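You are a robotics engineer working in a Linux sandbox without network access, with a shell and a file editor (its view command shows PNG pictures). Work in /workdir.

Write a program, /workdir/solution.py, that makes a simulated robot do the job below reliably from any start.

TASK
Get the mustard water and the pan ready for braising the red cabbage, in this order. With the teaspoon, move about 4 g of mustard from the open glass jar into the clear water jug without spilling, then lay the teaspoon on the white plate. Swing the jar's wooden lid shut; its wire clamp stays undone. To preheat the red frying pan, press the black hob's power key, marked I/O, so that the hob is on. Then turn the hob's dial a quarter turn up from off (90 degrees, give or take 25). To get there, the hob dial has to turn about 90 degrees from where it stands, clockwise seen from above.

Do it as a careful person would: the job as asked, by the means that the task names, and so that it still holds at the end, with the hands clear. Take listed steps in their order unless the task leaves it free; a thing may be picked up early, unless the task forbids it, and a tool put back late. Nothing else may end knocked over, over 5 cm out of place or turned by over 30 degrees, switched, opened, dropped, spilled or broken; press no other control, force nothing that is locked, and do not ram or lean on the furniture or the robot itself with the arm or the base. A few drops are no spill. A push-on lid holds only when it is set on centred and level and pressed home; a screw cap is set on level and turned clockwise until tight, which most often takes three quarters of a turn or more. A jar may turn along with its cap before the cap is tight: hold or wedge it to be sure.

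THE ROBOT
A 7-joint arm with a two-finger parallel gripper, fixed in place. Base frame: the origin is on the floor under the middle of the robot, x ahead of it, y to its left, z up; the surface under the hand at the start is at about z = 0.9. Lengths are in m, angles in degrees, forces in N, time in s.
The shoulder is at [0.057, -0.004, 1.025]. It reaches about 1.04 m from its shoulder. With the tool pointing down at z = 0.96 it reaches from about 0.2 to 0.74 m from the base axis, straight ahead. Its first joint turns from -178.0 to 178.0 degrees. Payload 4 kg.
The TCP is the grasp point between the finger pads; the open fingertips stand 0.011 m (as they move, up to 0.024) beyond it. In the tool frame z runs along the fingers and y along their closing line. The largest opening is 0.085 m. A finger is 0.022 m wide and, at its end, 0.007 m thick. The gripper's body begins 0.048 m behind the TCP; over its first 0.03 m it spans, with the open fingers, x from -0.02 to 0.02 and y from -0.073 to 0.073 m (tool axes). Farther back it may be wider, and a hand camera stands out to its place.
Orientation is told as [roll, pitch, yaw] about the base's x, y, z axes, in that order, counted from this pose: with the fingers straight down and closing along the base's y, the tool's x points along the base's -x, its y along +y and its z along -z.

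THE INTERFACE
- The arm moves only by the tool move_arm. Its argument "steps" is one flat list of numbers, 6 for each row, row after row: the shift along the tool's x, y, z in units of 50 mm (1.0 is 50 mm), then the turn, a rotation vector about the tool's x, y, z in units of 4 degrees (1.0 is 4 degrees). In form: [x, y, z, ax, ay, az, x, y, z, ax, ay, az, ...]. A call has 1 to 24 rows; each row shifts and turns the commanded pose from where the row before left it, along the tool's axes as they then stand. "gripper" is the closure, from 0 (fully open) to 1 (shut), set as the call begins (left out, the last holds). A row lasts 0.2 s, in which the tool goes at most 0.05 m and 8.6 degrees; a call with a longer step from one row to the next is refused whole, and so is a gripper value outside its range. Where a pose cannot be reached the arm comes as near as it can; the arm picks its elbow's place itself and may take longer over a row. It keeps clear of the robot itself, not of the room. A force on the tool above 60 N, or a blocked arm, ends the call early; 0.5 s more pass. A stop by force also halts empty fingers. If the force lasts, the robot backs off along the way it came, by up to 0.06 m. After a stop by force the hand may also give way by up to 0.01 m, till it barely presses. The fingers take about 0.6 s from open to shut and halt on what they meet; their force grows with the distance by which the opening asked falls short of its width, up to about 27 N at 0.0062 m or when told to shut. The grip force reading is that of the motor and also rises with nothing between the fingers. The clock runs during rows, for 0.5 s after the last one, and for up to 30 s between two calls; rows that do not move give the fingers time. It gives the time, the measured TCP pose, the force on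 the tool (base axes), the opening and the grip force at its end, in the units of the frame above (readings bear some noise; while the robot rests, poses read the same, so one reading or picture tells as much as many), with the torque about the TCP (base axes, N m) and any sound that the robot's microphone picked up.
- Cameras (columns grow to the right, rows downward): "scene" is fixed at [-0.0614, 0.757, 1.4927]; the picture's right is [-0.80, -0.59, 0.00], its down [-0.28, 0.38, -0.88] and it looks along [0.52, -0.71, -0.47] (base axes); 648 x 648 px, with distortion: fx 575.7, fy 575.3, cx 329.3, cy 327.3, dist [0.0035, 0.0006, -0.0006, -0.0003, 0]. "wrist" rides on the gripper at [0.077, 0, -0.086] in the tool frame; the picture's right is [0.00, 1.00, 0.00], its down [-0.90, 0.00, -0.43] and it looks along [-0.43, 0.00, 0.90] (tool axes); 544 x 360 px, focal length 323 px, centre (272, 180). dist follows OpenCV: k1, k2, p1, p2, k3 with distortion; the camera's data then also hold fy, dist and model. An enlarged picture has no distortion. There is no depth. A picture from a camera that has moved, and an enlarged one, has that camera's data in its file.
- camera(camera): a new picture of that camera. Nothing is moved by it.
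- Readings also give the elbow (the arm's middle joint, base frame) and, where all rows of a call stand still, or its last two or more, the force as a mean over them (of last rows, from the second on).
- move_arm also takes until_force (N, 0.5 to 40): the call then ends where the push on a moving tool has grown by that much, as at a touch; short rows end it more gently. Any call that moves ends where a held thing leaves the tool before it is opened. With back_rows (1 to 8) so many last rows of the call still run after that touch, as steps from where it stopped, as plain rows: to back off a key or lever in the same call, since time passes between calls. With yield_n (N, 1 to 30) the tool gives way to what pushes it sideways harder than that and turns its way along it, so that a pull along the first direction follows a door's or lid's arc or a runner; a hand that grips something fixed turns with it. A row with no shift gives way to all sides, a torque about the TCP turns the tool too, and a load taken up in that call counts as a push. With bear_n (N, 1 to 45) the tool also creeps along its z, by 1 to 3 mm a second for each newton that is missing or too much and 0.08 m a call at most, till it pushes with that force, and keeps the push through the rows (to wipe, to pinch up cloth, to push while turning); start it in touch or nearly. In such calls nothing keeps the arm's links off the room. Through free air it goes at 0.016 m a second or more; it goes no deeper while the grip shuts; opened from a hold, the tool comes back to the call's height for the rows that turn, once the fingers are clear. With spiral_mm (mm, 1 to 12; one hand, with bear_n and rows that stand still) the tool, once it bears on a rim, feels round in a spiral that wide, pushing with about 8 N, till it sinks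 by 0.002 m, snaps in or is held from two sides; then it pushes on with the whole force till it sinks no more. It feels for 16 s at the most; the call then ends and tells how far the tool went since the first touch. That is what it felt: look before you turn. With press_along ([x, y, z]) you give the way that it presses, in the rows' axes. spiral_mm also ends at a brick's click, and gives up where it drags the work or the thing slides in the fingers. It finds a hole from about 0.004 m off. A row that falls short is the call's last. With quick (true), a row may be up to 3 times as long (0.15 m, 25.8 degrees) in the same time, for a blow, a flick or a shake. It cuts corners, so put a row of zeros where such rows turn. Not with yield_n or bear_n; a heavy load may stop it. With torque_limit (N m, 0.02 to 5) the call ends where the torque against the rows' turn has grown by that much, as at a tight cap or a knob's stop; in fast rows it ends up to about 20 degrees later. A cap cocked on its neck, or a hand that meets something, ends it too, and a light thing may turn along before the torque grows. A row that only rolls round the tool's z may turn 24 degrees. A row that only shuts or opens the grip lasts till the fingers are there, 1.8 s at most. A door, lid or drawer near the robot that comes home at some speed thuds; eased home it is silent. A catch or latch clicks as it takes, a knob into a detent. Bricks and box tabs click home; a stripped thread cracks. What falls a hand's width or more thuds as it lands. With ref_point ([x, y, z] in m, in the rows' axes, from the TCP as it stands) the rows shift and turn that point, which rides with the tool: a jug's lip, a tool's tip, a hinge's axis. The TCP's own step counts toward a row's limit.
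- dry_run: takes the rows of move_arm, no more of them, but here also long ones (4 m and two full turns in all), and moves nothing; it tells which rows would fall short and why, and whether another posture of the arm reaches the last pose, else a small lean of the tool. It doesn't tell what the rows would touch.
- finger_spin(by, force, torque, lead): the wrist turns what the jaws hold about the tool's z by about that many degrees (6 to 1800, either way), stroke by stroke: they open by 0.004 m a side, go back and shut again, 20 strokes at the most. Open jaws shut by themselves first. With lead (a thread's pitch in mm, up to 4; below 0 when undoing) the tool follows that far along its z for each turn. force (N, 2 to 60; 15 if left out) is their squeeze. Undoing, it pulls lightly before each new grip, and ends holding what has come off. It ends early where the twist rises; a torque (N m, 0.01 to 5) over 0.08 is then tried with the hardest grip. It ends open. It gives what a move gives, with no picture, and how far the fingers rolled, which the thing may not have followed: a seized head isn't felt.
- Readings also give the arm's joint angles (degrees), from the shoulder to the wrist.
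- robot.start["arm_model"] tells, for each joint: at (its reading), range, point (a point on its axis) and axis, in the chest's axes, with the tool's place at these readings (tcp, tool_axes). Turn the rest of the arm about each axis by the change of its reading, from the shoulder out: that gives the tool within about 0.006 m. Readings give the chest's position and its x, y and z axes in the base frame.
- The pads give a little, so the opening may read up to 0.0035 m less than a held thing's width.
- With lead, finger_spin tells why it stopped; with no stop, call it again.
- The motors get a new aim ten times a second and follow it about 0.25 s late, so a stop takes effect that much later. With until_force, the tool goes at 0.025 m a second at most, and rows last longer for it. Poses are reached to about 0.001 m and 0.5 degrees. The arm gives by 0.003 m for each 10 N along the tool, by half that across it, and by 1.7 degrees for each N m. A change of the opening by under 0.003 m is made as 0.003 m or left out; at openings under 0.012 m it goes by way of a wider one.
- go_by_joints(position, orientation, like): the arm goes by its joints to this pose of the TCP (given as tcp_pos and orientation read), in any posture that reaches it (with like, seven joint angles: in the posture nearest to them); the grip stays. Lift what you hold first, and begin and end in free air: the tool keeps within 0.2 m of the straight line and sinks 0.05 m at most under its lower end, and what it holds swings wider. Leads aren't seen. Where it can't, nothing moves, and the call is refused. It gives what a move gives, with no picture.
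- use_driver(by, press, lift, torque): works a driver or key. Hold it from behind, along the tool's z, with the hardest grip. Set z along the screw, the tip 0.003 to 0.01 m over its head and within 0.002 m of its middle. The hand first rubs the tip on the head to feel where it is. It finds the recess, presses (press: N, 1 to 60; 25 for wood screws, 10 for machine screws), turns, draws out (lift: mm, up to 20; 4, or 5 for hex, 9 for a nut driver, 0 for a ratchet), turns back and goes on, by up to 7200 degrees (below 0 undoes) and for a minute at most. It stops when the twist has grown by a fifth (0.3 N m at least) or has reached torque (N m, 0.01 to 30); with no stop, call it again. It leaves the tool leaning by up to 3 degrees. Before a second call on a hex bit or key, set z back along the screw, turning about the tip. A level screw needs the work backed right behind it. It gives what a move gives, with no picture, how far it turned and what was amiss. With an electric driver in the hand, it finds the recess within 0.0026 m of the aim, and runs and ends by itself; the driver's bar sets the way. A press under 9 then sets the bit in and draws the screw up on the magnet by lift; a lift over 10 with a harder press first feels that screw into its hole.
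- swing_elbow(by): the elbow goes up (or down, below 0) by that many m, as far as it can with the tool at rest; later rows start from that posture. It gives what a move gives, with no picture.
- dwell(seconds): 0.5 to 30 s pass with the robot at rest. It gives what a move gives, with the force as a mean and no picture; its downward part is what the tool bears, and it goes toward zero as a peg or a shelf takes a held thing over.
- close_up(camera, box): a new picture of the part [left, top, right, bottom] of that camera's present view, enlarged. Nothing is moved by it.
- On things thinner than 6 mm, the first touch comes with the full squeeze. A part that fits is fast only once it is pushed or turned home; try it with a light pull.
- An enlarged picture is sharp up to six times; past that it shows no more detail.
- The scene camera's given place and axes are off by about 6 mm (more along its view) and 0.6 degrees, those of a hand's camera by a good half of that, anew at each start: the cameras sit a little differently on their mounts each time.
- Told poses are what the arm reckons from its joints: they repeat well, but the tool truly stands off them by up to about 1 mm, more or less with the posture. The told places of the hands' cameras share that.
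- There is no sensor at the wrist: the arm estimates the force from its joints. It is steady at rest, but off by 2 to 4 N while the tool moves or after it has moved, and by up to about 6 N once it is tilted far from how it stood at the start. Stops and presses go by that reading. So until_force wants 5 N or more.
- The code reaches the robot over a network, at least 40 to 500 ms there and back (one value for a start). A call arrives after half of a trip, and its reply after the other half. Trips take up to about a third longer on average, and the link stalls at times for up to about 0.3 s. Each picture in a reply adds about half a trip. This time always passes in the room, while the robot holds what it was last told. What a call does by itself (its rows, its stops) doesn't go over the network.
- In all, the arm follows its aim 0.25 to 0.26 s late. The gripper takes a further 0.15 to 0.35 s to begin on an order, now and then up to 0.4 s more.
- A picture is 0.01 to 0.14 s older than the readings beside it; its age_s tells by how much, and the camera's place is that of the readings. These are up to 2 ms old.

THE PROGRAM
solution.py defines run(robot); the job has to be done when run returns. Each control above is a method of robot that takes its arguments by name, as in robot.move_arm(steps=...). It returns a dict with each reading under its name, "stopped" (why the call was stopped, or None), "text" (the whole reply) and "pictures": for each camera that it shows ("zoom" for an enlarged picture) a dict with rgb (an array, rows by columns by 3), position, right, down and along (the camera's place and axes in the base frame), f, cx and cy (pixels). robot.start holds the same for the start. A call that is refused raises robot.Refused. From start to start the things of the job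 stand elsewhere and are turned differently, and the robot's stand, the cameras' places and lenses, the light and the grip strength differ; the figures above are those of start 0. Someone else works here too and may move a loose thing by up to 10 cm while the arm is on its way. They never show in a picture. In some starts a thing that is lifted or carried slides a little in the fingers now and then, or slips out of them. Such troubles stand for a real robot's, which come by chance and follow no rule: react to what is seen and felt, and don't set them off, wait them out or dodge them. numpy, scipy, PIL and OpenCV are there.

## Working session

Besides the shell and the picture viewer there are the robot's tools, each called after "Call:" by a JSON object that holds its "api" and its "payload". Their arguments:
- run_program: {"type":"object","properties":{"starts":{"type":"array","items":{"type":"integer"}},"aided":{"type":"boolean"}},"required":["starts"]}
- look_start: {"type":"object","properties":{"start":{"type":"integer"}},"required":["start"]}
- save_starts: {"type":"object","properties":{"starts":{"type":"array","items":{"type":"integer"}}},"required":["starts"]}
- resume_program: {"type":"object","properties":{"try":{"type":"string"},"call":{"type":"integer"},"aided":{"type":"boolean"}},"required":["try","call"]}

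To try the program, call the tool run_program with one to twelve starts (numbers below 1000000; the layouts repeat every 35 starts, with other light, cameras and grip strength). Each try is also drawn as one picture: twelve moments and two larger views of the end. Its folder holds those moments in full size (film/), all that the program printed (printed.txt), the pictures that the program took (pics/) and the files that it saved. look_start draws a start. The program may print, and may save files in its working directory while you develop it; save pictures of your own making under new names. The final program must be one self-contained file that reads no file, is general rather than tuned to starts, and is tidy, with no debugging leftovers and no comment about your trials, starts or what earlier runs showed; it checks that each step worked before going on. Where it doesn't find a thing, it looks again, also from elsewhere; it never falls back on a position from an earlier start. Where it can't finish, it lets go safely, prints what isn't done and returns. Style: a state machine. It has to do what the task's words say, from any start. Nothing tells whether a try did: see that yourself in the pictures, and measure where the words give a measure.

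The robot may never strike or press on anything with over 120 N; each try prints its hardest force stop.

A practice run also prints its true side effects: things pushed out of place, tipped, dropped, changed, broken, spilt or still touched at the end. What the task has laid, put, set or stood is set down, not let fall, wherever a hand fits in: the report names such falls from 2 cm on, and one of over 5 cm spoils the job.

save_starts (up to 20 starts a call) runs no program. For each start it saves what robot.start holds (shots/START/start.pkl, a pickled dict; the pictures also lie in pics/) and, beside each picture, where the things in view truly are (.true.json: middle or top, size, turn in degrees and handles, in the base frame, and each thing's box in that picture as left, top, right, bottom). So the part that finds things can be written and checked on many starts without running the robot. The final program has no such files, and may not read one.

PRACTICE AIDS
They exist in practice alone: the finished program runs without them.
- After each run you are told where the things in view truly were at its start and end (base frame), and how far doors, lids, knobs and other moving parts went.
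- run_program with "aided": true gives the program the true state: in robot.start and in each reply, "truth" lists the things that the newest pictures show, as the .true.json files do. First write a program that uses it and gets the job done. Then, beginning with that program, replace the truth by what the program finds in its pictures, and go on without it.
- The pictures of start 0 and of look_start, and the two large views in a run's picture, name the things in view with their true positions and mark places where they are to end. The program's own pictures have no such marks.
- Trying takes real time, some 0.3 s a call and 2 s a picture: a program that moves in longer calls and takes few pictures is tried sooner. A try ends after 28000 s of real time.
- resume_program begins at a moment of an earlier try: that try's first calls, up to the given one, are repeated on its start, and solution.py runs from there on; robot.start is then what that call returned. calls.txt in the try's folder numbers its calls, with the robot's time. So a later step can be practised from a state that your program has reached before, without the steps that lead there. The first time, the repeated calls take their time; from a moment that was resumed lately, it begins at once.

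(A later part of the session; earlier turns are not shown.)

```bash
cd /workdir && wc -l src/*.py && cat src/job.py
```

```text
  332 src/base.py
  646 src/job.py
  484 src/vision.py
 1462 total


# ---------------------------------------------------------------------------------------------------- finding things

# How a thing is found: the functions that spot and fit it and the least score that each must give, the point that is
# looked at (in the thing's frame), from how far, and how much a close-up takes in.
Kind = namedtuple('Kind', 'spot spotted fit fitted middle distance size')
KINDS = {
    'teaspoon': Kind(spot_spoon, 0.28, fit_spoon, 0.26, SPOON_MIDDLE, 0.33, 0.18),
    'jar': Kind(spot_jar, 0.45, fit_jar, 0.2, ORIGIN, 0.25, 0.16),
    'jug': Kind(spot_jug, 0.31, fit_jug, 0.45, ORIGIN, 0.38, None),
    'plate': Kind(spot_plate, 0.52, None, None, ORIGIN, 0.33, None),
    'hob': Kind(spot_panel, 0.55, fit_panel, 0.35, ORIGIN, 0.28, None),
}
WORKTOP = Area(vec(0.47, 0.05), vec(0.33, 0.72))
NEARBY = 0.13

# Two rounds of looks over the worktop: the camera's distance from the shoulder, its height, its bearings and leans.
ROUNDS = [(0.42, 1.45, [(50, 42), (5, 42), (-40, 42), (-40, 24), (5, 24), (50, 24)]),
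          (0.47, 1.38, [(65, 18), (30, 18), (-10, 18), (-50, 18), (-50, 42), (-15, 42), (25, 42), (60, 42)])]


class Scene:
    """Where the things are, as last seen with the wrist camera."""

    def __init__(self, arm):
        self.arm = arm
        self.mount = self.tint = self.counter = None
        self.places, self.unsure = {}, set(KINDS)

    def shot(self, point=None, size=None):
        """A picture, or a close-up that takes in size around point, with the tool's pose and opening."""
        arm = self.arm
        if size is None:
            return arm.robot.camera(camera='wrist')['pictures']['wrist'], arm.pose, arm.width
        seen = (arm.pose @ self.mount).inverse().apply(point)
        half = PICTURE / PICTURE[1] * np.clip(size / 2 * FOCAL / seen[2], 30, PICTURE[1] / 2)
        centre = np.clip(PICTURE / 2 + FOCAL * seen[:2] / seen[2], half, PICTURE - half)
        corners = np.r_[centre - half, centre + half].round().astype(int).tolist()
        return arm.robot.close_up(camera='wrist', box=corners)['pictures']['zoom'], arm.pose, arm.width

    def past_spoon(self, picture, tool, width):
        view = wrist_view(picture, tool, width, self.mount, self.tint)
        if self.arm.hold is not None:
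            hide_spoon(view, tool @ self.arm.hold)
        return view

    def look(self, point=None, size=None):
        return self.past_spoon(*self.shot(point, size))

    def look_in_hand(self):
        middle = (self.arm.pose @ self.arm.hold).apply(vec(-0.012, 0, 0))
        return wrist_view(*self.shot(middle, 0.08), self.mount, self.tint)

    def survey(self, radius, z, looks):
        """Views of the whole worktop; the first of them also tell how the camera sits and what colours it gives."""
        shots = []
        for side, lean in looks:
            self.arm.travel(hand(LENS, at_height(SHOULDER + radius * heading(side), z), side, lean))
            shots.append(self.shot())
        if self.mount is None:
            pictures = [picture['rgb'] for picture, _, _ in shots]
            self.mount, self.tint = calibrate(pictures), counter_tint(pictures)
        views = [self.past_spoon(*shot) for shot in shots]
        self.counter = bare_counter(views, WORKTOP)
        return views

    def hover(self, point, distance):
        """Bring the camera over a point, as nearly straight above it as the arm's reach allows."""
        focus = LENS + distance * SIGHT
        if self.arm.hold is not None:
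            focus = focus + 0.08 * SIGHT + vec(0, 0.09, 0)
        poses = [hand(focus, point, bearing(point), lean) for lean in np.arange(LENS_TILT - 20, 60, 2)]
        self.arm.travel(max(poses, key=lambda pose: min(self.arm.ease(pose), 0.5)
                            - 0.1 * np.linalg.norm(pose.R @ SIGHT + UP)))

    def examine(self, name, place):
        """The pose of a thing that is at or near the place, as seen from above; None if it is not there."""
        kind = KINDS[name]
        for _ in range(3):
            point = place.apply(kind.middle)
            self.hover(point, kind.distance)
            view = self.look()
            score, place = kind.spot([view], Area(point, NEARBY + np.linalg.norm(kind.middle)))
            if score < kind.spotted:
                return None
            if apart(place.apply(kind.middle), point) < 0.04:
                break
        if kind.fit:
            score, place = kind.fit(self.look(place.apply(kind.middle), kind.size) if kind.size else view, place)
            if score < kind.fitted:
                return None
        if name == 'jar':
            score, place = find_open_lid(view, place)
            if score < 0.25:
                return None
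        return place

    def guesses(self, name):
        """Places to look for a thing: where it was, then what looks most like it anywhere on the worktop."""
        if name in self.places:
            yield self.places[name]
        for looks in ROUNDS:
            views, ruled_out = self.survey(*looks), []
            for _ in range(2):
                score, place = KINDS[name].spot(views, WORKTOP._replace(ruled_out=ruled_out))
                if score > 0.7 * KINDS[name].spotted:
                    yield place
                ruled_out.append(place.p)

    def locate(self, name):
        for guess in self.guesses(name):
            place = self.examine(name, guess)
            if place is not None:
                self.places[name] = place
                self.unsure.discard(name)
                return place
        raise Trouble('the %s is nowhere to be seen' % name)

    def recall(self, name):
        return self.locate(name) if name in self.unsure else self.places[name]

    def accept(self, name, least, score, place):
        if score < least:
            self.unsure.add(name)
            raise Trouble('the %s is not where it was' % name)
        self.places[name] = place
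        self.unsure.discard(name)
        return place

    def confirm(self, name):
        """A thing's exact pose, as seen from where the hand is right before it gets there."""
        kind, place = KINDS[name], self.places[name]
        return self.accept(name, kind.fitted, *kind.fit(self.look(place.apply(kind.middle), kind.size), place))

    def glance(self, name):
        """The place of a thing that is near where it was, as seen from where the hand is."""
        kind = KINDS[name]
        return self.accept(name, kind.spotted, *kind.spot([self.look()], Area(self.places[name].p, NEARBY)))

    def spoon_is_overturned(self):
        """Tell which way up the teaspoon lies: the outline that, seen from the side, agrees with the view from above."""
        kind, spoon, obstacles = KINDS['teaspoon'], self.places['teaspoon'], self.obstacles()
        point = spoon.apply(kind.middle)

        def worth(pose):
            sideways = abs(pose.R @ SIGHT @ spoon.R[:, 1])
            return min(self.arm.ease(pose, obstacles), 0.6) + min(sideways, 0.5) - abs(posture(pose)[6]) / 900

        self.arm.travel(max((hand(LENS + 0.35 * SIGHT, point, bearing(point) + aside, lean)
                             for aside in range(-90, 91, 15) for lean in range(-5, 70, 5)), key=worth))
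        fits = fit_either_way_up(self.look(point, kind.size), spoon)
        upright, overturned = (score - 0.03 * abs(wrap(pose.yaw - spoon.yaw)) for score, pose in fits)
        self.accept('teaspoon', kind.fitted, max(upright, overturned), spoon)
        return overturned > upright

    def obstacles(self):
        """The tops and radii of the jug with its handle, the jar with its lid, and the hob with the pan."""
        jug, jar, hob = (self.places[name] for name in ('jug', 'jar', 'hob'))
        return [(jug.p, 0.11), (jar.p + 0.057 * UP, 0.1), (hob.apply(vec(0, 0.15, 0.088)), 0.2)]

    def free_spots(self, start):
        """Points of the counter to which the teaspoon can be carried low from start, and the room around each."""
        points, room = self.counter
        for name, radius in ('jug', 0.11), ('plate', 0.1):
            centre = at_height(self.places[name].p, COUNTER)
            ways = np.linspace(at_height(start, COUNTER), points, 12)
            passing = np.linalg.norm(ways - centre, axis=-1) - radius
            room = np.where(passing.min(axis=0) > min(apart(start, centre) - radius, 0.08) - 5 * MM,
                            np.minimum(room, passing[-1]), 0)
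        return [(point, free) for point, free in zip(points, room) if free > 0.07 and apart(point, start) < 0.3]


# ----------------------------------------------------------------------------------------------------------- the job

# Where the fingertips go to scoop with the teaspoon, to flip it and to turn it, in its own frame.
SCOOP_GRIP = vec(-0.0625, 0, MM - BOWL_HEIGHT)
END_GRIP = vec(-0.097, 0, MM - BOWL_HEIGHT)
BALANCE = vec(-0.0525, 0, 2 * MM - BOWL_HEIGHT)
SHORTEST_HOLD = 0.049                            # held nearer to its bowl, the teaspoon does not reach the mustard
AJAR = 0.7                                       # the closure at which the fingers just clear the spoon's handle
GRAMS, GRAMS_OFF = 4.0, 0.5

# The bowl's way through the jar's narrow mouth: mm ahead of the jar's axis, mm over its rim, and the least pitch.
OVER_JAR, DIPPED = (0, 35, 38), (4.5, -22, 43)
WAY_OUT = [(4.5, -20, 41), (3, -18, 38), (2, -15, 35), (1.5, -12, 30), (1, -9, 25), (0.5, -6, 20), (0, -3, 15),
           (0, 2, 11), (0, 7, 6)]
# Its way into the jug: mm over the rim, and pitch.
WAY_DOWN = [(35, 0), (12, 20), (-10, 75)]


class Job:
    """The state machine: each state is a method that does one step, checks it and returns the next state."""

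    PATIENCE = 12                                # so often a state may be entered

    def __init__(self, robot):
        self.arm = Arm(robot)
        self.scene = Scene(self.arm)
        self.troubles = (Trouble, robot.Refused)
        self.visits = Counter()
        self.yaw = None                          # of the teaspoon, for the jar or the jug that it is brought to
        self.drain = 31                          # the pitch at which the bowl leaves the mustard: steeper holds less
        self.dial = None                         # how far the dial stands from off
        self.todo = {'mustard': 'the mustard is not in the jug', 'teaspoon': 'the teaspoon is not on the plate',
                     'lid': 'the jar is not shut', 'key': 'the hob is not on', 'dial': 'the dial is not turned up'}

    def run(self):
        state = self.look_around
        while state is not None:
            self.visits[state] += 1
            if self.visits[state] > self.PATIENCE:
                self.give_up()
                break
            try:
                state = state()
            except self.troubles as trouble:
                print('%s: %s' % (state.__name__, trouble))
                state = self.recover(state)
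        print('Not done: %s.' % '; '.join(self.todo.values()) if self.todo else 'All done.')

    def recover(self, state):
        """Back out of whatever the hand was at, and tell where to go on."""
        arm = self.arm
        if arm.hold is not None and not self.grips_spoon():
            self.scene.places['teaspoon'], arm.hold = self.below_hold(COUNTER + BOWL_HEIGHT), None
            state = self.take_spoon
        try:
            if arm.hold is None:
                arm.grip(max(0.0, 0.8 - arm.width / 0.085))
                arm.rise()
                arm.grip(0.0)
            elif arm.pose.p[2] < TRAVEL_HEIGHT:
                arm.lift(0.04, step=0.008)
                arm.wait(2)
        except self.troubles as trouble:
            print('recover: %s' % trouble)
        state = {self.turn_spoon: self.take_spoon, self.flip_spoon: self.take_spoon, self.scoop: self.reach_jar,
                 self.press_key: self.check_hob, self.turn_dial: self.check_hob}.get(state, state)
        return self.put_spoon_back if state == self.take_spoon and arm.hold is not None else state

    def give_up(self):
        """Set the teaspoon down if it is held, and take the hand out of the way."""
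        for way_out in self.lay_spoon, self.put_spoon_back:
            if self.arm.hold is not None:
                try:
                    way_out()
                except self.troubles as trouble:
                    print('%s: %s' % (way_out.__name__, trouble))
        self.recover(None)

    # -- handling the teaspoon

    def grips_spoon(self):
        return 0.004 < self.arm.width < 0.012

    def scoop_grip(self, spoon):
        """The grip from behind; the farther off the jar is, the flatter it has to be for the arm to reach into it."""
        lean = np.interp(apart(self.scene.places['jar'].p, SHOULDER), (0.75, 0.81), (60, 70))
        return hand(LOWER_CORNER, spoon.apply(SCOOP_GRIP), spoon.yaw, lean)

    def holding(self, spoon):
        """The tool pose that has the held teaspoon at the given pose."""
        return spoon @ self.arm.hold.inverse()

    def check_hold(self):
        """See how the teaspoon sits in the fingers now; returns the view."""
        arm = self.arm
        if not self.grips_spoon():
            raise Trouble('the teaspoon is not in the fingers')
        view = self.scene.look_in_hand()
        score, hold = fit_held_spoon(view, arm.pose, arm.hold)
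        if score < 0.22:
            raise Trouble('the teaspoon does not show in the fingers')
        arm.hold = hold
        return view

    def mustard_held(self):
        view = self.check_hold()
        return mustard_in_bowl(view, self.arm.pose @ self.arm.hold)

    def pinch(self, grip):
        """Feel for the counter with the fingertips on both sides of the handle, and close them just above it."""
        arm = self.arm
        arm.move(grip.shifted(7 * MM * UP), step=0.015, gripper=AJAR)
        arm.touch(-0.015 * UP)
        if abs(arm.pose.p[2] - grip.p[2]) > 6 * MM:
            raise Trouble('the fingertips did not meet the counter')
        arm.lift(2 * MM)
        arm.grip(1.0)
        if not self.grips_spoon():
            raise Trouble('the fingers missed the teaspoon')

    def below_hold(self, z):
        """Where the teaspoon comes to lie when it leaves the fingers."""
        spoon = self.arm.pose @ self.arm.hold
        return lying(at_height(spoon.p, z), spoon.yaw)

    def let_go(self, spoon):
        self.arm.grip(AJAR)
        self.scene.places['teaspoon'], self.arm.hold = spoon, None
        self.arm.lift(0.03)
        self.arm.rise(gripper=0.0)

    def set_down(self, spoon):
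        """Lower the held teaspoon till it rests at about the given pose, and let go."""
        arm = self.arm
        arm.move(self.holding(spoon.shifted(0.012 * UP)), step=0.01)
        if not arm.touch(-0.024 * UP, 5) or not self.grips_spoon():
            raise Trouble('the teaspoon was not set down')
        arm.lift(MM)
        self.let_go(self.below_hold(spoon.p[2]))
< truncated lines 318-328 >
...       def worth(goal, room):
            return (min(arm.ease(self.scoop_grip(goal), obstacles), 0.8) + 10 * min(room, 0.1)
                    - 2 * apart(goal.apply(BALANCE), balance) - abs(wrap(goal.yaw - spoon.yaw)) / 1000)

        goals = [(lying(at_height(point, spoon.p[2]), yaw) @ lying(-BALANCE * vec(1, 0, 0), 0), room)
                 for point, room in spots[:120:2] for yaw in bearing(point) + np.arange(-90, 91, 15)]
        goal, _ = max(goals, key=lambda option: worth(*option))
        options = []
        for lean in 0, 8, 16:
            for yaw in spoon.yaw, spoon.yaw + 180:
                R = leaned_out(hand(ORIGIN, balance, yaw, 0), lean).R
                pick = Pose(balance - R @ FINGERTIP, R)
                put = goal @ spoon.inverse() @ pick
                ease = min(arm.ease(pick, obstacles), arm.ease(put, obstacles), 0.3)
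                options.append((ease - lean / 100 - abs(posture(pick)[6] - posture(put)[6]) / 2000, pick, put))
        score, pick, put = max(options, key=lambda option: option[0])
        if score < -0.6:
            raise Trouble('the teaspoon lies where the hand cannot get at it')
        return pick, put

    def plan_flip(self, spoon):
        """Up with the teaspoon's end, half a roll of the hand, and down again while the bowl bears on the counter."""
        def station(yaw, pitch, lean, roll, over=0.0):
            end = lying(at_height(spoon.p, COUNTER + over), yaw, pitch).apply(vec(-0.12, 0, 0))
            return hand(vec(0, 0, 0.012), end, yaw, lean) @ lying(ORIGIN, roll)

        def way(yaw, side):
            poses = straight(self.arm.pose, station(yaw, 52, 65, 0, 0.03), 0.02, 5)
            poses += [station(yaw, 52, 65, side * roll, 0.03) for roll in np.linspace(0, 180, 25)]
            poses += [station(yaw, 52, 65, 180, over) for over in (0.02, 0.01, 0.005)]
            return poses + [station(yaw, 52 - 40 * share, 65 - 30 * share, 180) for share in np.linspace(0, 1, 20)]

        ways = [way(spoon.yaw + aside, side) for aside in (0, 20, -20, 40, -40) for side in (1, -1)]
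        return max(ways, key=lambda way: min(self.arm.ease_along(way, self.arm.joints, self.scene.obstacles()), 0.4))

    def in_jar(self, jar, yaw, ahead, over, pitch):
        return self.holding(lying(jar.p + (ahead * heading(yaw) + over * UP) * MM, yaw, pitch))

    def way_out_of_jar(self, jar, yaw):
        poses = [self.in_jar(jar, yaw, ahead, over, max(pitch, self.drain)) for ahead, over, pitch in WAY_OUT]
        level = self.in_jar(jar, yaw, 0, 32, 0)
        return poses + straight(poses[-1], level, 0.015, 6, self.arm.pivot) + [level]

    def way_to_jug(self, start, yaw, offset=0.042 * UP):
        over = self.holding(lying(self.scene.places['jug'].p, yaw) @ lying(offset, 0))
        high = Pose(at_height(start.p, max(start.p[2], over.p[2])), start.R)
        return straight(start, high, 0.01, 5) + around(high, over, 0.018, 3.5, self.arm.pivot, 0) + [over]

    def way_into_jug(self, start, yaw):
        poses = [start]
        for over, pitch in WAY_DOWN:
            station = self.holding(lying(self.scene.places['jug'].p + over * MM * UP, yaw, pitch))
            poses += straight(poses[-1], station, 0.014, 5, self.arm.pivot)
        return poses[1:]

    def plan_pour(self, start, joints, sides=(1, -1)):
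        """How much at ease the arm is from start till the teaspoon is tipped into the jug, and the yaw for that."""
        options = []
        for aside in (side * angle for side in sides for angle in (40, 55, 70, 85, 100)):
            yaw = bearing(self.scene.places['jug'].p) + aside
            way = self.way_to_jug(start, yaw)
            ease = self.arm.ease_along(way[::2] + self.way_into_jug(way[-1], yaw), joints)
            options.append((min(ease, 0.8) - abs(abs(aside) - 70) / 500, yaw))
        return max(options)

    def plan_scoop(self, jar):
        """How much at ease the arm is from the jar to the jug, and the teaspoon's yaw: between hinge and clamp."""
        chain, options = self.arm.chain, []
        for aside in 20, 30, 10, -20, -30, 45, -45, 60, -60:
            yaw = bearing(jar.p) + aside
            if 45 < abs(wrap(yaw - jar.yaw)) < 135:
                way = [self.in_jar(jar, yaw, *OVER_JAR), self.in_jar(jar, yaw, *DIPPED), *self.way_out_of_jar(jar, yaw)]
                postures = chain.track(posture(way[0]), way)
                ease = min(chain.ease(joints, self.scene.obstacles()[:1]) for joints in postures)
                options.append((min(ease, self.plan_pour(way[-1], postures[-1], [np.sign(aside)])[0]), yaw))
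                if options[-1][0] > 0.6:
                    break
        return max(options)

    # -- states

    def look_around(self):
        scene = self.scene
        self.arm.grip(0.0, rows=1)
        views = scene.survey(*ROUNDS[0])
        for name, kind in KINDS.items():
            score, place = kind.spot(views, WORKTOP)
            if score > 0.7 * kind.spotted:
                scene.places[name] = place
            elif name not in scene.places:
                scene.locate(name)
        scene.locate('jug')
        scene.locate('jar')
        return self.take_spoon

    def take_spoon(self):
        arm, scene = self.arm, self.scene
        spoon = scene.locate('teaspoon')
        if 'mustard' not in self.todo and apart(spoon.apply(SPOON_MIDDLE), scene.places['plate'].p) < 0.05:
            return self.check_plate
        if arm.ease(self.scoop_grip(spoon), scene.obstacles()) < 0.3:
            return self.turn_spoon
        if 'mustard' in self.todo and scene.spoon_is_overturned():
            return self.flip_spoon
        arm.travel(self.scoop_grip(spoon).shifted(0.04 * UP))
        spoon = scene.confirm('teaspoon')
        self.pinch(self.scoop_grip(spoon))
        arm.hold = arm.pose.inverse() @ spoon
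        arm.lift(0.04)
        self.check_hold()
        return self.reach_jar if 'mustard' in self.todo else self.lay_spoon

    def turn_spoon(self):
        """The teaspoon lies badly for scooping: pick it up from above and lay it down with its bowl ahead."""
        arm, scene = self.arm, self.scene
        spoon = scene.places['teaspoon']
        pick, put = self.plan_turn(spoon)
        arm.travel(pick.shifted(0.035 * UP))
        seen = scene.confirm('teaspoon')
        self.pinch(seen @ spoon.inverse() @ pick)
        arm.hold = arm.pose.inverse() @ seen
        goal = put @ pick.inverse() @ spoon
        arm.lift(0.015, step=0.01)
        arm.move(Pose(at_height(put.p, arm.pose.p[2]), arm.pose.R), step=0.02)
        arm.follow(around(arm.pose, self.holding(goal).shifted(0.015 * UP), 0.02, 6.5, ORIGIN, arm.joints[6]))
        self.set_down(goal)
        return self.take_spoon

    def flip_spoon(self):
        """The teaspoon lies overturned: take it by its end and lay it down the right way up."""
        arm, scene = self.arm, self.scene

        def by_end(spoon):
            return hand(LOWER_CORNER, spoon.apply(END_GRIP), spoon.yaw, 60)

        arm.travel(by_end(scene.places['teaspoon']).shifted(0.04 * UP))
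        spoon = scene.confirm('teaspoon')
        self.pinch(by_end(spoon))
        arm.hold = arm.pose.inverse() @ spoon
        arm.follow(self.plan_flip(spoon))
        self.let_go(spoon)
        return self.take_spoon

    def put_spoon_back(self):
        """Lay the teaspoon where it was taken from, to grip it anew."""
        spoon = self.scene.places['teaspoon']
        self.arm.travel(self.holding(spoon.shifted(0.04 * UP)))
        self.set_down(spoon)
        return self.take_spoon

    def reach_jar(self):
        arm, scene = self.arm, self.scene
        jar = scene.recall('jar')
        ease, self.yaw = self.plan_scoop(jar)
        over = self.in_jar(jar, self.yaw, *OVER_JAR)
        arm.travel(overhead(over, over.p[2] + 0.05))
        self.check_hold()
        if ease < -0.6 or arm.hold.inverse().apply(LOWER_CORNER)[0] > -SHORTEST_HOLD:
            return self.put_spoon_back
        scene.confirm('jar')
        return self.scoop

    def scoop(self):
        """Dip the bowl and weigh up what it holds; a wrong amount runs back into the jar with the next dip."""
        arm, scene = self.arm, self.scene
        arm.move(self.in_jar(scene.places['jar'], self.yaw, *OVER_JAR), step=0.015)
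        self.check_hold()
        jar = scene.confirm('jar')
        arm.settle(self.in_jar(jar, self.yaw, *OVER_JAR))
        arm.move(self.in_jar(jar, self.yaw, *DIPPED), step=0.006)
        arm.wait(2.5)
        arm.follow(self.way_out_of_jar(jar, self.yaw))
        arm.wait(1)
        grams = self.mustard_held()
        if abs(grams - GRAMS) < GRAMS_OFF:
            return self.carry
        self.drain = np.clip(self.drain + 4 * np.clip(grams - GRAMS, -1, 1), 15, 38)
        return self.scoop

    def carry(self):
        """Bring the level teaspoon over the middle of the jug; if the jug is gone, look for it from either side."""
        arm, scene = self.arm, self.scene
        _, yaw = self.plan_pour(arm.pose, arm.joints)
        if 'jug' in scene.unsure:
            arm.follow(self.way_to_jug(arm.pose, yaw, vec(-0.07, 0.08 * (-1) ** self.visits[self.carry], 0.07)))
            scene.glance('jug')
            _, yaw = self.plan_pour(arm.pose, arm.joints)
        arm.follow(self.way_to_jug(arm.pose, yaw))
        self.check_hold()
        jug = scene.confirm('jug')
        return self.pour if apart((arm.pose @ arm.hold).p, jug.p) < 0.012 else self.carry

    def pour(self):
        arm, jug = self.arm, self.scene.places['jug']
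        yaw = (arm.pose @ arm.hold).yaw
        arm.follow(self.way_into_jug(arm.pose, yaw))
        for _ in range(3):
            arm.wait(3)
            if self.mustard_held() < 1:
                del self.todo['mustard']
                arm.move(self.holding(lying(jug.p + 0.065 * UP, yaw, 40)), step=0.015)
                return self.lay_spoon
        raise Trouble('the mustard does not leave the teaspoon')

    def lay_spoon(self):
        arm, scene = self.arm, self.scene

        def on(plate, yaw):
            return lying(at_height(plate.p, COUNTER + 0.016), yaw) @ lying(-SPOON_MIDDLE, 0)

        plate = scene.places['plate'] if self.visits[self.lay_spoon] <= 1 else scene.recall('plate')
        yaw = max(range(-180, 180, 10), key=lambda yaw: arm.ease(self.holding(on(plate, yaw)), scene.obstacles())
                  - abs(wrap(yaw - bearing(plate.p))) / 1000)
        arm.travel(self.holding(lying(at_height(plate.p, TRAVEL_HEIGHT), yaw, 0 if 'mustard' in self.todo else 35)))
        self.check_hold()
        for height in 0.045, 0.0:
            seen = scene.glance('plate')
            if apart(seen.p, plate.p) > 0.02:
                raise Trouble('the plate has been moved')
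            plate = seen
            if height:
                arm.move(self.holding(on(plate, yaw).shifted(height * UP)), step=0.02)
                self.check_hold()
        self.set_down(on(plate, yaw))
        return self.check_plate

    def check_plate(self):
        plate = self.scene.locate('plate')
        try:
            spoon = self.scene.confirm('teaspoon')
        except Trouble:
            spoon = self.scene.locate('teaspoon')
        if apart(spoon.apply(SPOON_MIDDLE), plate.p) > 0.05:
            return self.take_spoon
        del self.todo['teaspoon']
        return self.shut_lid

    def shut_lid(self):
        """Push the lid from behind with the shut fingers, along its arc, till it drops onto the jar."""
        arm, scene = self.arm, self.scene

        def behind(jar, side, angle):
            point = (jar @ lid_pose(angle)).apply(HINGE * vec(1, 0, 0) + vec(-0.05, 0, 0.038))
            return hand(vec(0, 0, 0.018), point, jar.yaw + 140 * side, 50)

        jar = scene.locate('jar')
        side = max((1, -1), key=lambda side: min(arm.ease(behind(jar, side, angle)) for angle in (142, 25)))
        outside = behind(jar, side, 142).shifted(0.04 * jar.R[:, 0])
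        arm.travel(Pose(at_height(outside.p, TRAVEL_HEIGHT), outside.R))
        jar = scene.confirm('jar')
        arm.move(behind(jar, side, 142).shifted(0.04 * jar.R[:, 0]), step=0.02, gripper=1.0)
        arm.move(behind(jar, side, 142), step=0.01)
        arm.follow([behind(jar, side, angle) for angle in range(137, 24, -4)])
        arm.rise(gripper=0.0)
        return self.check_lid

    def check_lid(self):
        jar = self.scene.places['jar']
        self.scene.hover(jar.p, KINDS['jar'].distance)
        view = self.scene.look(jar.p, KINDS['jar'].size)
        score, jar = fit_shut_lid(view, jar)
        if score < 0.4 or mustard_shows(view, jar) > 0.3:
            return self.shut_lid
        del self.todo['lid']
        return self.check_hob

    def check_hob(self):
        """Read the display and the dial, and go on with what is missing."""
        scene = self.scene
        panel = scene.locate('hob')
        if not display_lit(scene.look(panel.p, 0.08), panel):
            return self.press_key
        self.todo.pop('key', None)
        self.dial = dial_angle(scene.look(panel.apply(DIAL), 0.08), panel)
        if self.dial is None:
            raise Trouble("the dial's pointer does not show")
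        if abs(self.dial - 90) > 15:
            return self.turn_dial
        del self.todo['dial']
        return None

    def press_key(self):
        arm, scene = self.arm, self.scene

        def on_key(panel, lean):
            return hand(LOWER_CORNER if lean else FINGERTIP, panel.apply(KEY), bearing(panel.apply(KEY)), lean)

        panel = scene.places['hob']
        lean = max((0, 10, 20, 30), key=lambda lean: min(arm.ease(on_key(panel, lean).shifted(0.03 * UP)), 0.3))
        arm.travel(on_key(panel, lean).shifted(0.06 * UP))
        press = on_key(scene.confirm('hob'), lean)
        arm.move(press.shifted(0.012 * UP), step=0.015, gripper=1.0)
        arm.touch(-0.02 * UP)
        arm.lift(0.03, step=0.03)
        arm.rise(gripper=0.0)
        return self.check_hob

    def turn_dial(self):
        arm, scene = self.arm, self.scene
        by = 90 - (self.dial if abs(self.dial) > 12 else 0)

        def on_dial(panel, lean, share):
            point = panel.apply(DIAL) + 0.018 * UP
            return hand(vec(0, 0, 0.012), point, bearing(point) + by * (0.5 - share), lean)

        panel = scene.places['hob']
        lean = max(range(10, 45, 5),
                   key=lambda lean: min(arm.ease(on_dial(panel, lean, 0)), arm.ease(on_dial(panel, lean, 1)), 0.4))
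        arm.travel(on_dial(panel, lean, 0).shifted(0.04 * UP))
        panel = scene.confirm('hob')
        arm.grip(0.35, rows=1)
        arm.move(on_dial(panel, lean, 0), step=0.012)
        arm.grip(1.0)
        if arm.width < 0.02:
            raise Trouble('the fingers missed the dial')
        arm.follow([on_dial(panel, lean, share) for share in [*np.linspace(0, 1, 16)[1:], 1]])
        arm.grip(0.35)
        arm.lift(0.04)
        arm.rise(gripper=0.0)
        return self.check_hob


def run(robot):
    Job(robot).run()
```

```bash
cd /workdir && cat src/base.py
```

```text
"""Mustard into the water jug, teaspoon onto the plate, jar lid shut, hob on, dial a quarter turn up.

A state machine (class Job) drives the arm. Every thing is found with the wrist camera and is looked at again right
before it is touched. Lengths are in metres and angles in degrees, in the base frame, unless a comment says otherwise.
"""
from collections import Counter, namedtuple

import cv2
import numpy as np
from scipy import ndimage
from scipy.spatial.transform import Rotation

MM = 0.001
COUNTER = 0.9


class Trouble(Exception):
    """A step did not go as it should."""


# ---------------------------------------------------------------------------------------------------------- geometry

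def vec(*values):
    return np.array(values, float)


UP = vec(0, 0, 1)
ORIGIN = vec(0, 0, 0)


def turn(axis, angle):
    return Rotation.from_euler(axis, angle, degrees=True).as_matrix()


def heading(angle):
    return vec(np.cos(np.radians(angle)), np.sin(np.radians(angle)), 0)


def angle_of(direction):
    return np.degrees(np.arctan2(direction[1], direction[0]))


def wrap(angle):
    return (angle + 180) % 360 - 180


def angle_between(R0, R1):
    return np.degrees(Rotation.from_matrix(R0.T @ R1).magnitude())


def at_height(point, z):
    return vec(point[0], point[1], z)


def apart(a, b):
    """Distance between two points, seen from above."""
    return np.hypot(a[0] - b[0], a[1] - b[1])


class Pose(namedtuple('Pose', 'p R')):
    """A place and the axes (as columns) of a frame."""

    def __matmul__(self, other):
        return Pose(self.p + self.R @ other.p, self.R @ other.R)

    def inverse(self):
        return Pose(-self.R.T @ self.p, self.R.T)

    def apply(self, points):
        return points @ self.R.T + self.p

    def shifted(self, by):
        return Pose(self.p + by, self.R)

    @property
    def yaw(self):
        """Where the frame's x axis points, seen from above."""
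        return angle_of(self.R[:, 0])


def lying(point, yaw, pitch=0):
    """An upright frame whose x axis points to yaw and dips by pitch."""
    return Pose(np.asarray(point, float), turn('z', yaw) @ turn('y', pitch))


def hand(part, point, yaw, lean):
    """The tool pose that has part (tool frame) at point, the fingers leaning toward yaw and the camera above them."""
    R = turn('z', yaw) @ turn('y', -lean) @ turn('x', 180)
    return Pose(point - R @ part, R)


# ----------------------------------------------------------------------------------------------------------- the arm

SHOULDER = vec(0.06, 0, 1.025)
UPPER_ARM, FOREARM, WRIST_TO_TCP = 0.421, 0.314, 0.31
STRETCH = 0.72                                   # the farthest that the wrist is sent from the shoulder
WRIST_BEND = 110                                 # and the most that it is bent
MAST = (vec(-0.05, 0.17, 1.6), 0.05)             # top and radius of the mast on the robot's stand
JOINT_ROOM = vec(25, 15, 25, 12, 25, 12, 25)     # so far from its ends a joint is at ease
TOOL_DOWN = np.diag([-1.0, 1.0, -1.0])
FINGERTIP = vec(0, 0, 0.024)                     # tool frame, fingers nearly shut
LOWER_CORNER = vec(-0.011, 0, 0.024)
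LENS = vec(0.077, 0, -0.086)
LENS_TILT = 25.5
TRAVEL_HEIGHT = 1.11                             # here the fingertips pass over all that stands within reach

# Balls (tool frame; radius) that cover the fingers, the gripper, the camera and the last link.
TOOL_BALLS = [((0, 0, 0.01), 0.03), ((0, 0, -0.05), 0.06), ((0, 0, -0.1), 0.06), ((0.077, 0, -0.086), 0.045),
              ((0, 0, -0.15), 0.048), ((0, 0, -0.2), 0.048), ((0, 0, -0.25), 0.048), ((0, 0, -0.31), 0.055)]


def bearing(point):
    return angle_of(point - SHOULDER)


def posture(tool):
    """Joint angles that give a tool pose with the elbow up."""
    span = tool.p - WRIST_TO_TCP * tool.R[:, 2] - SHOULDER
    bend = np.arccos(np.clip((span @ span - UPPER_ARM ** 2 - FOREARM ** 2) / (2 * UPPER_ARM * FOREARM), -1, 1))
    droop = np.arctan2(FOREARM * np.sin(bend), UPPER_ARM + FOREARM * np.cos(bend))
    bend, lift = np.degrees(bend), np.degrees(np.arctan2(np.hypot(*span[:2]), span[2]) - droop)
    forearm = lying(ORIGIN, angle_of(span), lift + bend).R
    a, b, c = Rotation.from_matrix(forearm.T @ tool.R @ turn('z', 180)).as_euler('ZYZ', degrees=True)
    return vec(angle_of(span), lift, 0, bend, -a, b, -c)


def leaned_out(tool, angle):
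    """The pose with the fingers pointing more away from the robot."""
    side = turn('z', bearing(tool.p))
    return Pose(tool.p, side @ turn('y', -angle) @ side.T @ tool.R)


def overhead(tool, z):
    """The pose raised to at least z; leaned out and drawn in as far as the wrist and the arm's reach ask for."""
    tool = Pose(at_height(tool.p, max(z, tool.p[2])), tool.R)
    leaned = [leaned_out(tool, angle) for angle in range(0, 45, 4)]
    tool = min(leaned, key=lambda pose: max(posture(pose)[5], WRIST_BEND))
    span = tool.p - WRIST_TO_TCP * tool.R[:, 2] - SHOULDER
    excess = np.hypot(*span[:2]) - np.sqrt(max(STRETCH ** 2 - span[2] ** 2, 0))
    return tool.shifted(-max(excess, 0) * heading(angle_of(span)))


class Chain:
    """The arm's joints and links, to foresee where a move will take them."""

    def __init__(self, start):
        model = start['arm_model']
        chest = Pose(np.array(start['chest position']), np.array(start['chest axes']).T)
        self.zero = np.array(model['at'])
        self.low, self.high = np.array(model['range']).T
        self.points = chest.apply(np.array(model['point']))
        self.axes = np.array(model['axis']) @ chest.R.T
        self.tool = chest @ Pose(np.array(model['tcp']), np.array(model['tool_axes']).T)

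    def place(self, joints):
        """The tool's pose, and a point and the direction of each joint's axis."""
        turns = Rotation.from_rotvec(self.axes * (joints - self.zero)[:, None], degrees=True).as_matrix()
        link, points, axes = Pose(ORIGIN, np.eye(3)), [], []
        for point, axis, R in zip(self.points, self.axes, turns):
            points.append(link.apply(point))
            axes.append(link.R @ axis)
            link = link @ Pose(point - R @ point, R)
        return link @ self.tool, np.array(points), np.array(axes)

    def track(self, joints, poses):
        """The joint angles at each pose, when the joints always move as little as they can."""
        postures = []
        for pose in poses:
            for _ in range(2):
                tool, points, axes = self.place(joints)
                miss = np.r_[pose.p - tool.p, Rotation.from_matrix(pose.R @ tool.R.T).as_rotvec()]
                J = np.r_[np.cross(axes, tool.p - points).T, axes.T]
                joints = joints + np.degrees(J.T @ np.linalg.solve(J @ J.T + 1e-5 * np.eye(6), miss))
            postures.append(joints)
        return postures

    def ease(self, joints, obstacles=()):
        """Room to the joints' ends and to obstacles (top, radius): 1 is ample, below 0 there is none."""
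        tool, points, _ = self.place(joints)
        margins = [(np.minimum(joints - self.low, self.high - joints) / JOINT_ROOM).min() - 0.3, (joints[3] - 18) / 20]
        links = np.vstack([np.linspace(points[1], points[3], 6), np.linspace(points[3], points[5], 6)])
        centres = np.vstack([tool.apply(np.array([ball for ball, _ in TOOL_BALLS])), links])
        radii = np.r_[[radius for _, radius in TOOL_BALLS], np.full(len(links), 0.05)]
        margins.append((links[:, 2].min() - COUNTER - 0.09) / 0.03)
        for top, radius in [MAST, *obstacles]:
            aside = np.maximum(np.linalg.norm(centres[:, :2] - top[:2], axis=1) - radius, 0)
            margins.append((np.hypot(aside, np.maximum(centres[:, 2] - top[2], 0)) - radii).min() / 0.03)
        return min(1.0, *margins)


def divide(length, step):
    return int(np.ceil(abs(length) / step))


def straight(start, end, step, spin, pivot=ORIGIN):
    """Poses, one to a row, that take the point pivot (tool frame) along a straight line."""
    a, b = start.apply(pivot), end.apply(pivot)
    twist = Rotation.from_matrix(start.R.T @ end.R).as_rotvec()
    rows = max(1, divide(np.linalg.norm(b - a) + np.linalg.norm(twist) * np.linalg.norm(pivot), step),
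               divide(np.degrees(np.linalg.norm(twist)), spin))
    shares = np.arange(1, rows + 1) / rows
    axes = [start.R @ Rotation.from_rotvec(twist * share).as_matrix() for share in shares]
    return [Pose(a + (b - a) * share - R @ pivot, R) for share, R in zip(shares, axes)]


def around(start, end, step, spin, pivot, roll):
    """Poses that swing the point pivot around the first joint; roll is the last joint's angle at the start."""
    def polar(pose, near):
        point = pose.apply(pivot)
        yaw = angle_of(pose.R[:, 1]) + 90
        offset = near + wrap(yaw - bearing(point) - near)
        return vec(apart(point, SHOULDER), bearing(point), point[2], offset), turn('z', -yaw) @ pose.R

    (a, lean_a), (b, lean_b) = polar(start, roll), polar(end, 0)
    twist = Rotation.from_matrix(lean_a.T @ lean_b).as_rotvec()

    def pose_at(share):
        radius, swing, z, offset = a + (b - a) * share
        R = turn('z', swing + offset) @ lean_a @ Rotation.from_rotvec(twist * share).as_matrix()
        return Pose(at_height(SHOULDER + radius * heading(swing), z) - R @ pivot, R)

    probes = [pose_at(share) for share in np.linspace(0, 1, 11)]
    rows = max(max(divide(10 * np.linalg.norm(u.p - v.p), step), divide(10 * angle_between(u.R, v.R), spin), 1)
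               for u, v in zip(probes, probes[1:]))
    return [pose_at(row / rows) for row in range(1, rows + 1)]


class Arm:
    """The robot's moves, told as poses in the base frame."""

    ROWS = 24

    def __init__(self, robot):
        self.robot = robot
        self.chain = Chain(robot.start)
        self.hold = None                         # the pose in the tool frame of the teaspoon, while it is held
        self.note(robot.start)

    @property
    def pivot(self):
        return ORIGIN if self.hold is None else self.hold.p

    def note(self, reply):
        R = Rotation.from_euler('xyz', reply['orientation'], degrees=True).as_matrix() @ TOOL_DOWN
        self.pose = Pose(np.array(reply['tcp_pos'], float), R)
        self.width, self.joints = reply['width'], np.array(reply['joint angles'])
        self.stopped, self.text = reply['stopped'], reply['text']

    def steps(self, poses):
        moves = [a.inverse() @ b for a, b in zip([self.pose, *poses], poses)]
        rows = [np.r_[move.p / 0.05, Rotation.from_matrix(move.R).as_rotvec(degrees=True) / 4] for move in moves]
        return np.concatenate(rows).tolist()

    def is_at(self, pose, within, degrees):
        return np.linalg.norm(self.pose.p - pose.p) < within and angle_between(self.pose.R, pose.R) < degrees

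    def follow(self, poses, **options):
        """Run through the poses, 0.2 s each."""
        for first in range(0, len(poses), self.ROWS):
            part = poses[first:first + self.ROWS]
            self.note(self.robot.move_arm(steps=self.steps(part), **options))
            if self.stopped or not self.is_at(part[-1], 8 * MM, 1.8):
                raise Trouble('the arm did not get there: %s' % (self.stopped or 'it fell short'))

    def move(self, pose, step=0.035, spin=6.5, **options):
        self.follow(straight(self.pose, pose, step, spin, self.pivot) + [pose], **options)

    def lift(self, by, step=0.015):
        self.move(self.pose.shifted(by * UP), step)

    def settle(self, pose):
        """Take out what is left of the error after a move."""
        if not self.is_at(pose, 0.5 * MM, 0.4):
            self.move(pose)

    def ease(self, pose, obstacles=()):
        return self.chain.ease(posture(pose), obstacles)

    def ease_along(self, poses, joints, obstacles=()):
        return min(self.chain.ease(then, obstacles) for then in self.chain.track(joints, poses))

    def way_to(self, pose, step=0.04, spin=6.5):
        return around(self.pose, pose, step, spin, self.pivot, self.joints[6])

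    def rise(self, z=TRAVEL_HEIGHT, **options):
        if self.pose.p[2] < z - 5 * MM:
            self.move(overhead(self.pose, z), **options)

    def go_by_joints(self, pose):
        """Tell whether the joints have a way to the pose, and take it."""
        orientation = Rotation.from_matrix(pose.R @ TOOL_DOWN).as_euler('xyz', degrees=True)
        try:
            self.note(self.robot.go_by_joints(position=pose.p.tolist(), orientation=orientation.tolist(),
                                              like=posture(pose).tolist()))
        except self.robot.Refused:
            return False
        if self.stopped:
            raise Trouble('the arm did not get there: %s' % self.stopped)
        return True

    def travel(self, pose):
        """Go over the things and down to pose; by the joints where the direct way would leave the arm ill placed."""
        height = TRAVEL_HEIGHT + max(0, *(-(R @ self.pivot)[2] for R in (self.pose.R, pose.R)))
        self.rise(height)
        above = overhead(pose, height)
        poses = self.way_to(above) + straight(above, pose, 0.03, 6)
        postures = self.chain.track(self.joints, poses)
        if min(map(self.chain.ease, postures)) > -0.1 and np.abs(postures[-1] - posture(pose)).max() < 40:
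            self.follow(poses + [pose])
            return
        height = TRAVEL_HEIGHT + 0.05 + np.linalg.norm(self.pivot)
        self.rise(height)
        above = overhead(pose, height)
        if not self.go_by_joints(above):
            side = bearing(self.pose.p)
            self.go_by_joints(hand(ORIGIN, at_height(SHOULDER + 0.42 * heading(side), height + 0.05), side, 10))
            if not self.go_by_joints(above):
                self.follow(self.way_to(above))
        self.move(pose, step=0.03)

    def touch(self, way, force=6):
        """Go slowly along way until the tool meets something; tell whether it did."""
        poses = straight(self.pose, self.pose.shifted(way), max(2.5 * MM, np.linalg.norm(way) / 23), 1)
        self.note(self.robot.move_arm(steps=self.steps(poses), until_force=force))
        return bool(self.stopped)

    def grip(self, closure, rows=5):
        self.note(self.robot.move_arm(steps=[0.0] * 6 * rows, gripper=closure))

    def wait(self, seconds):
        self.note(self.robot.dwell(seconds=seconds))
```

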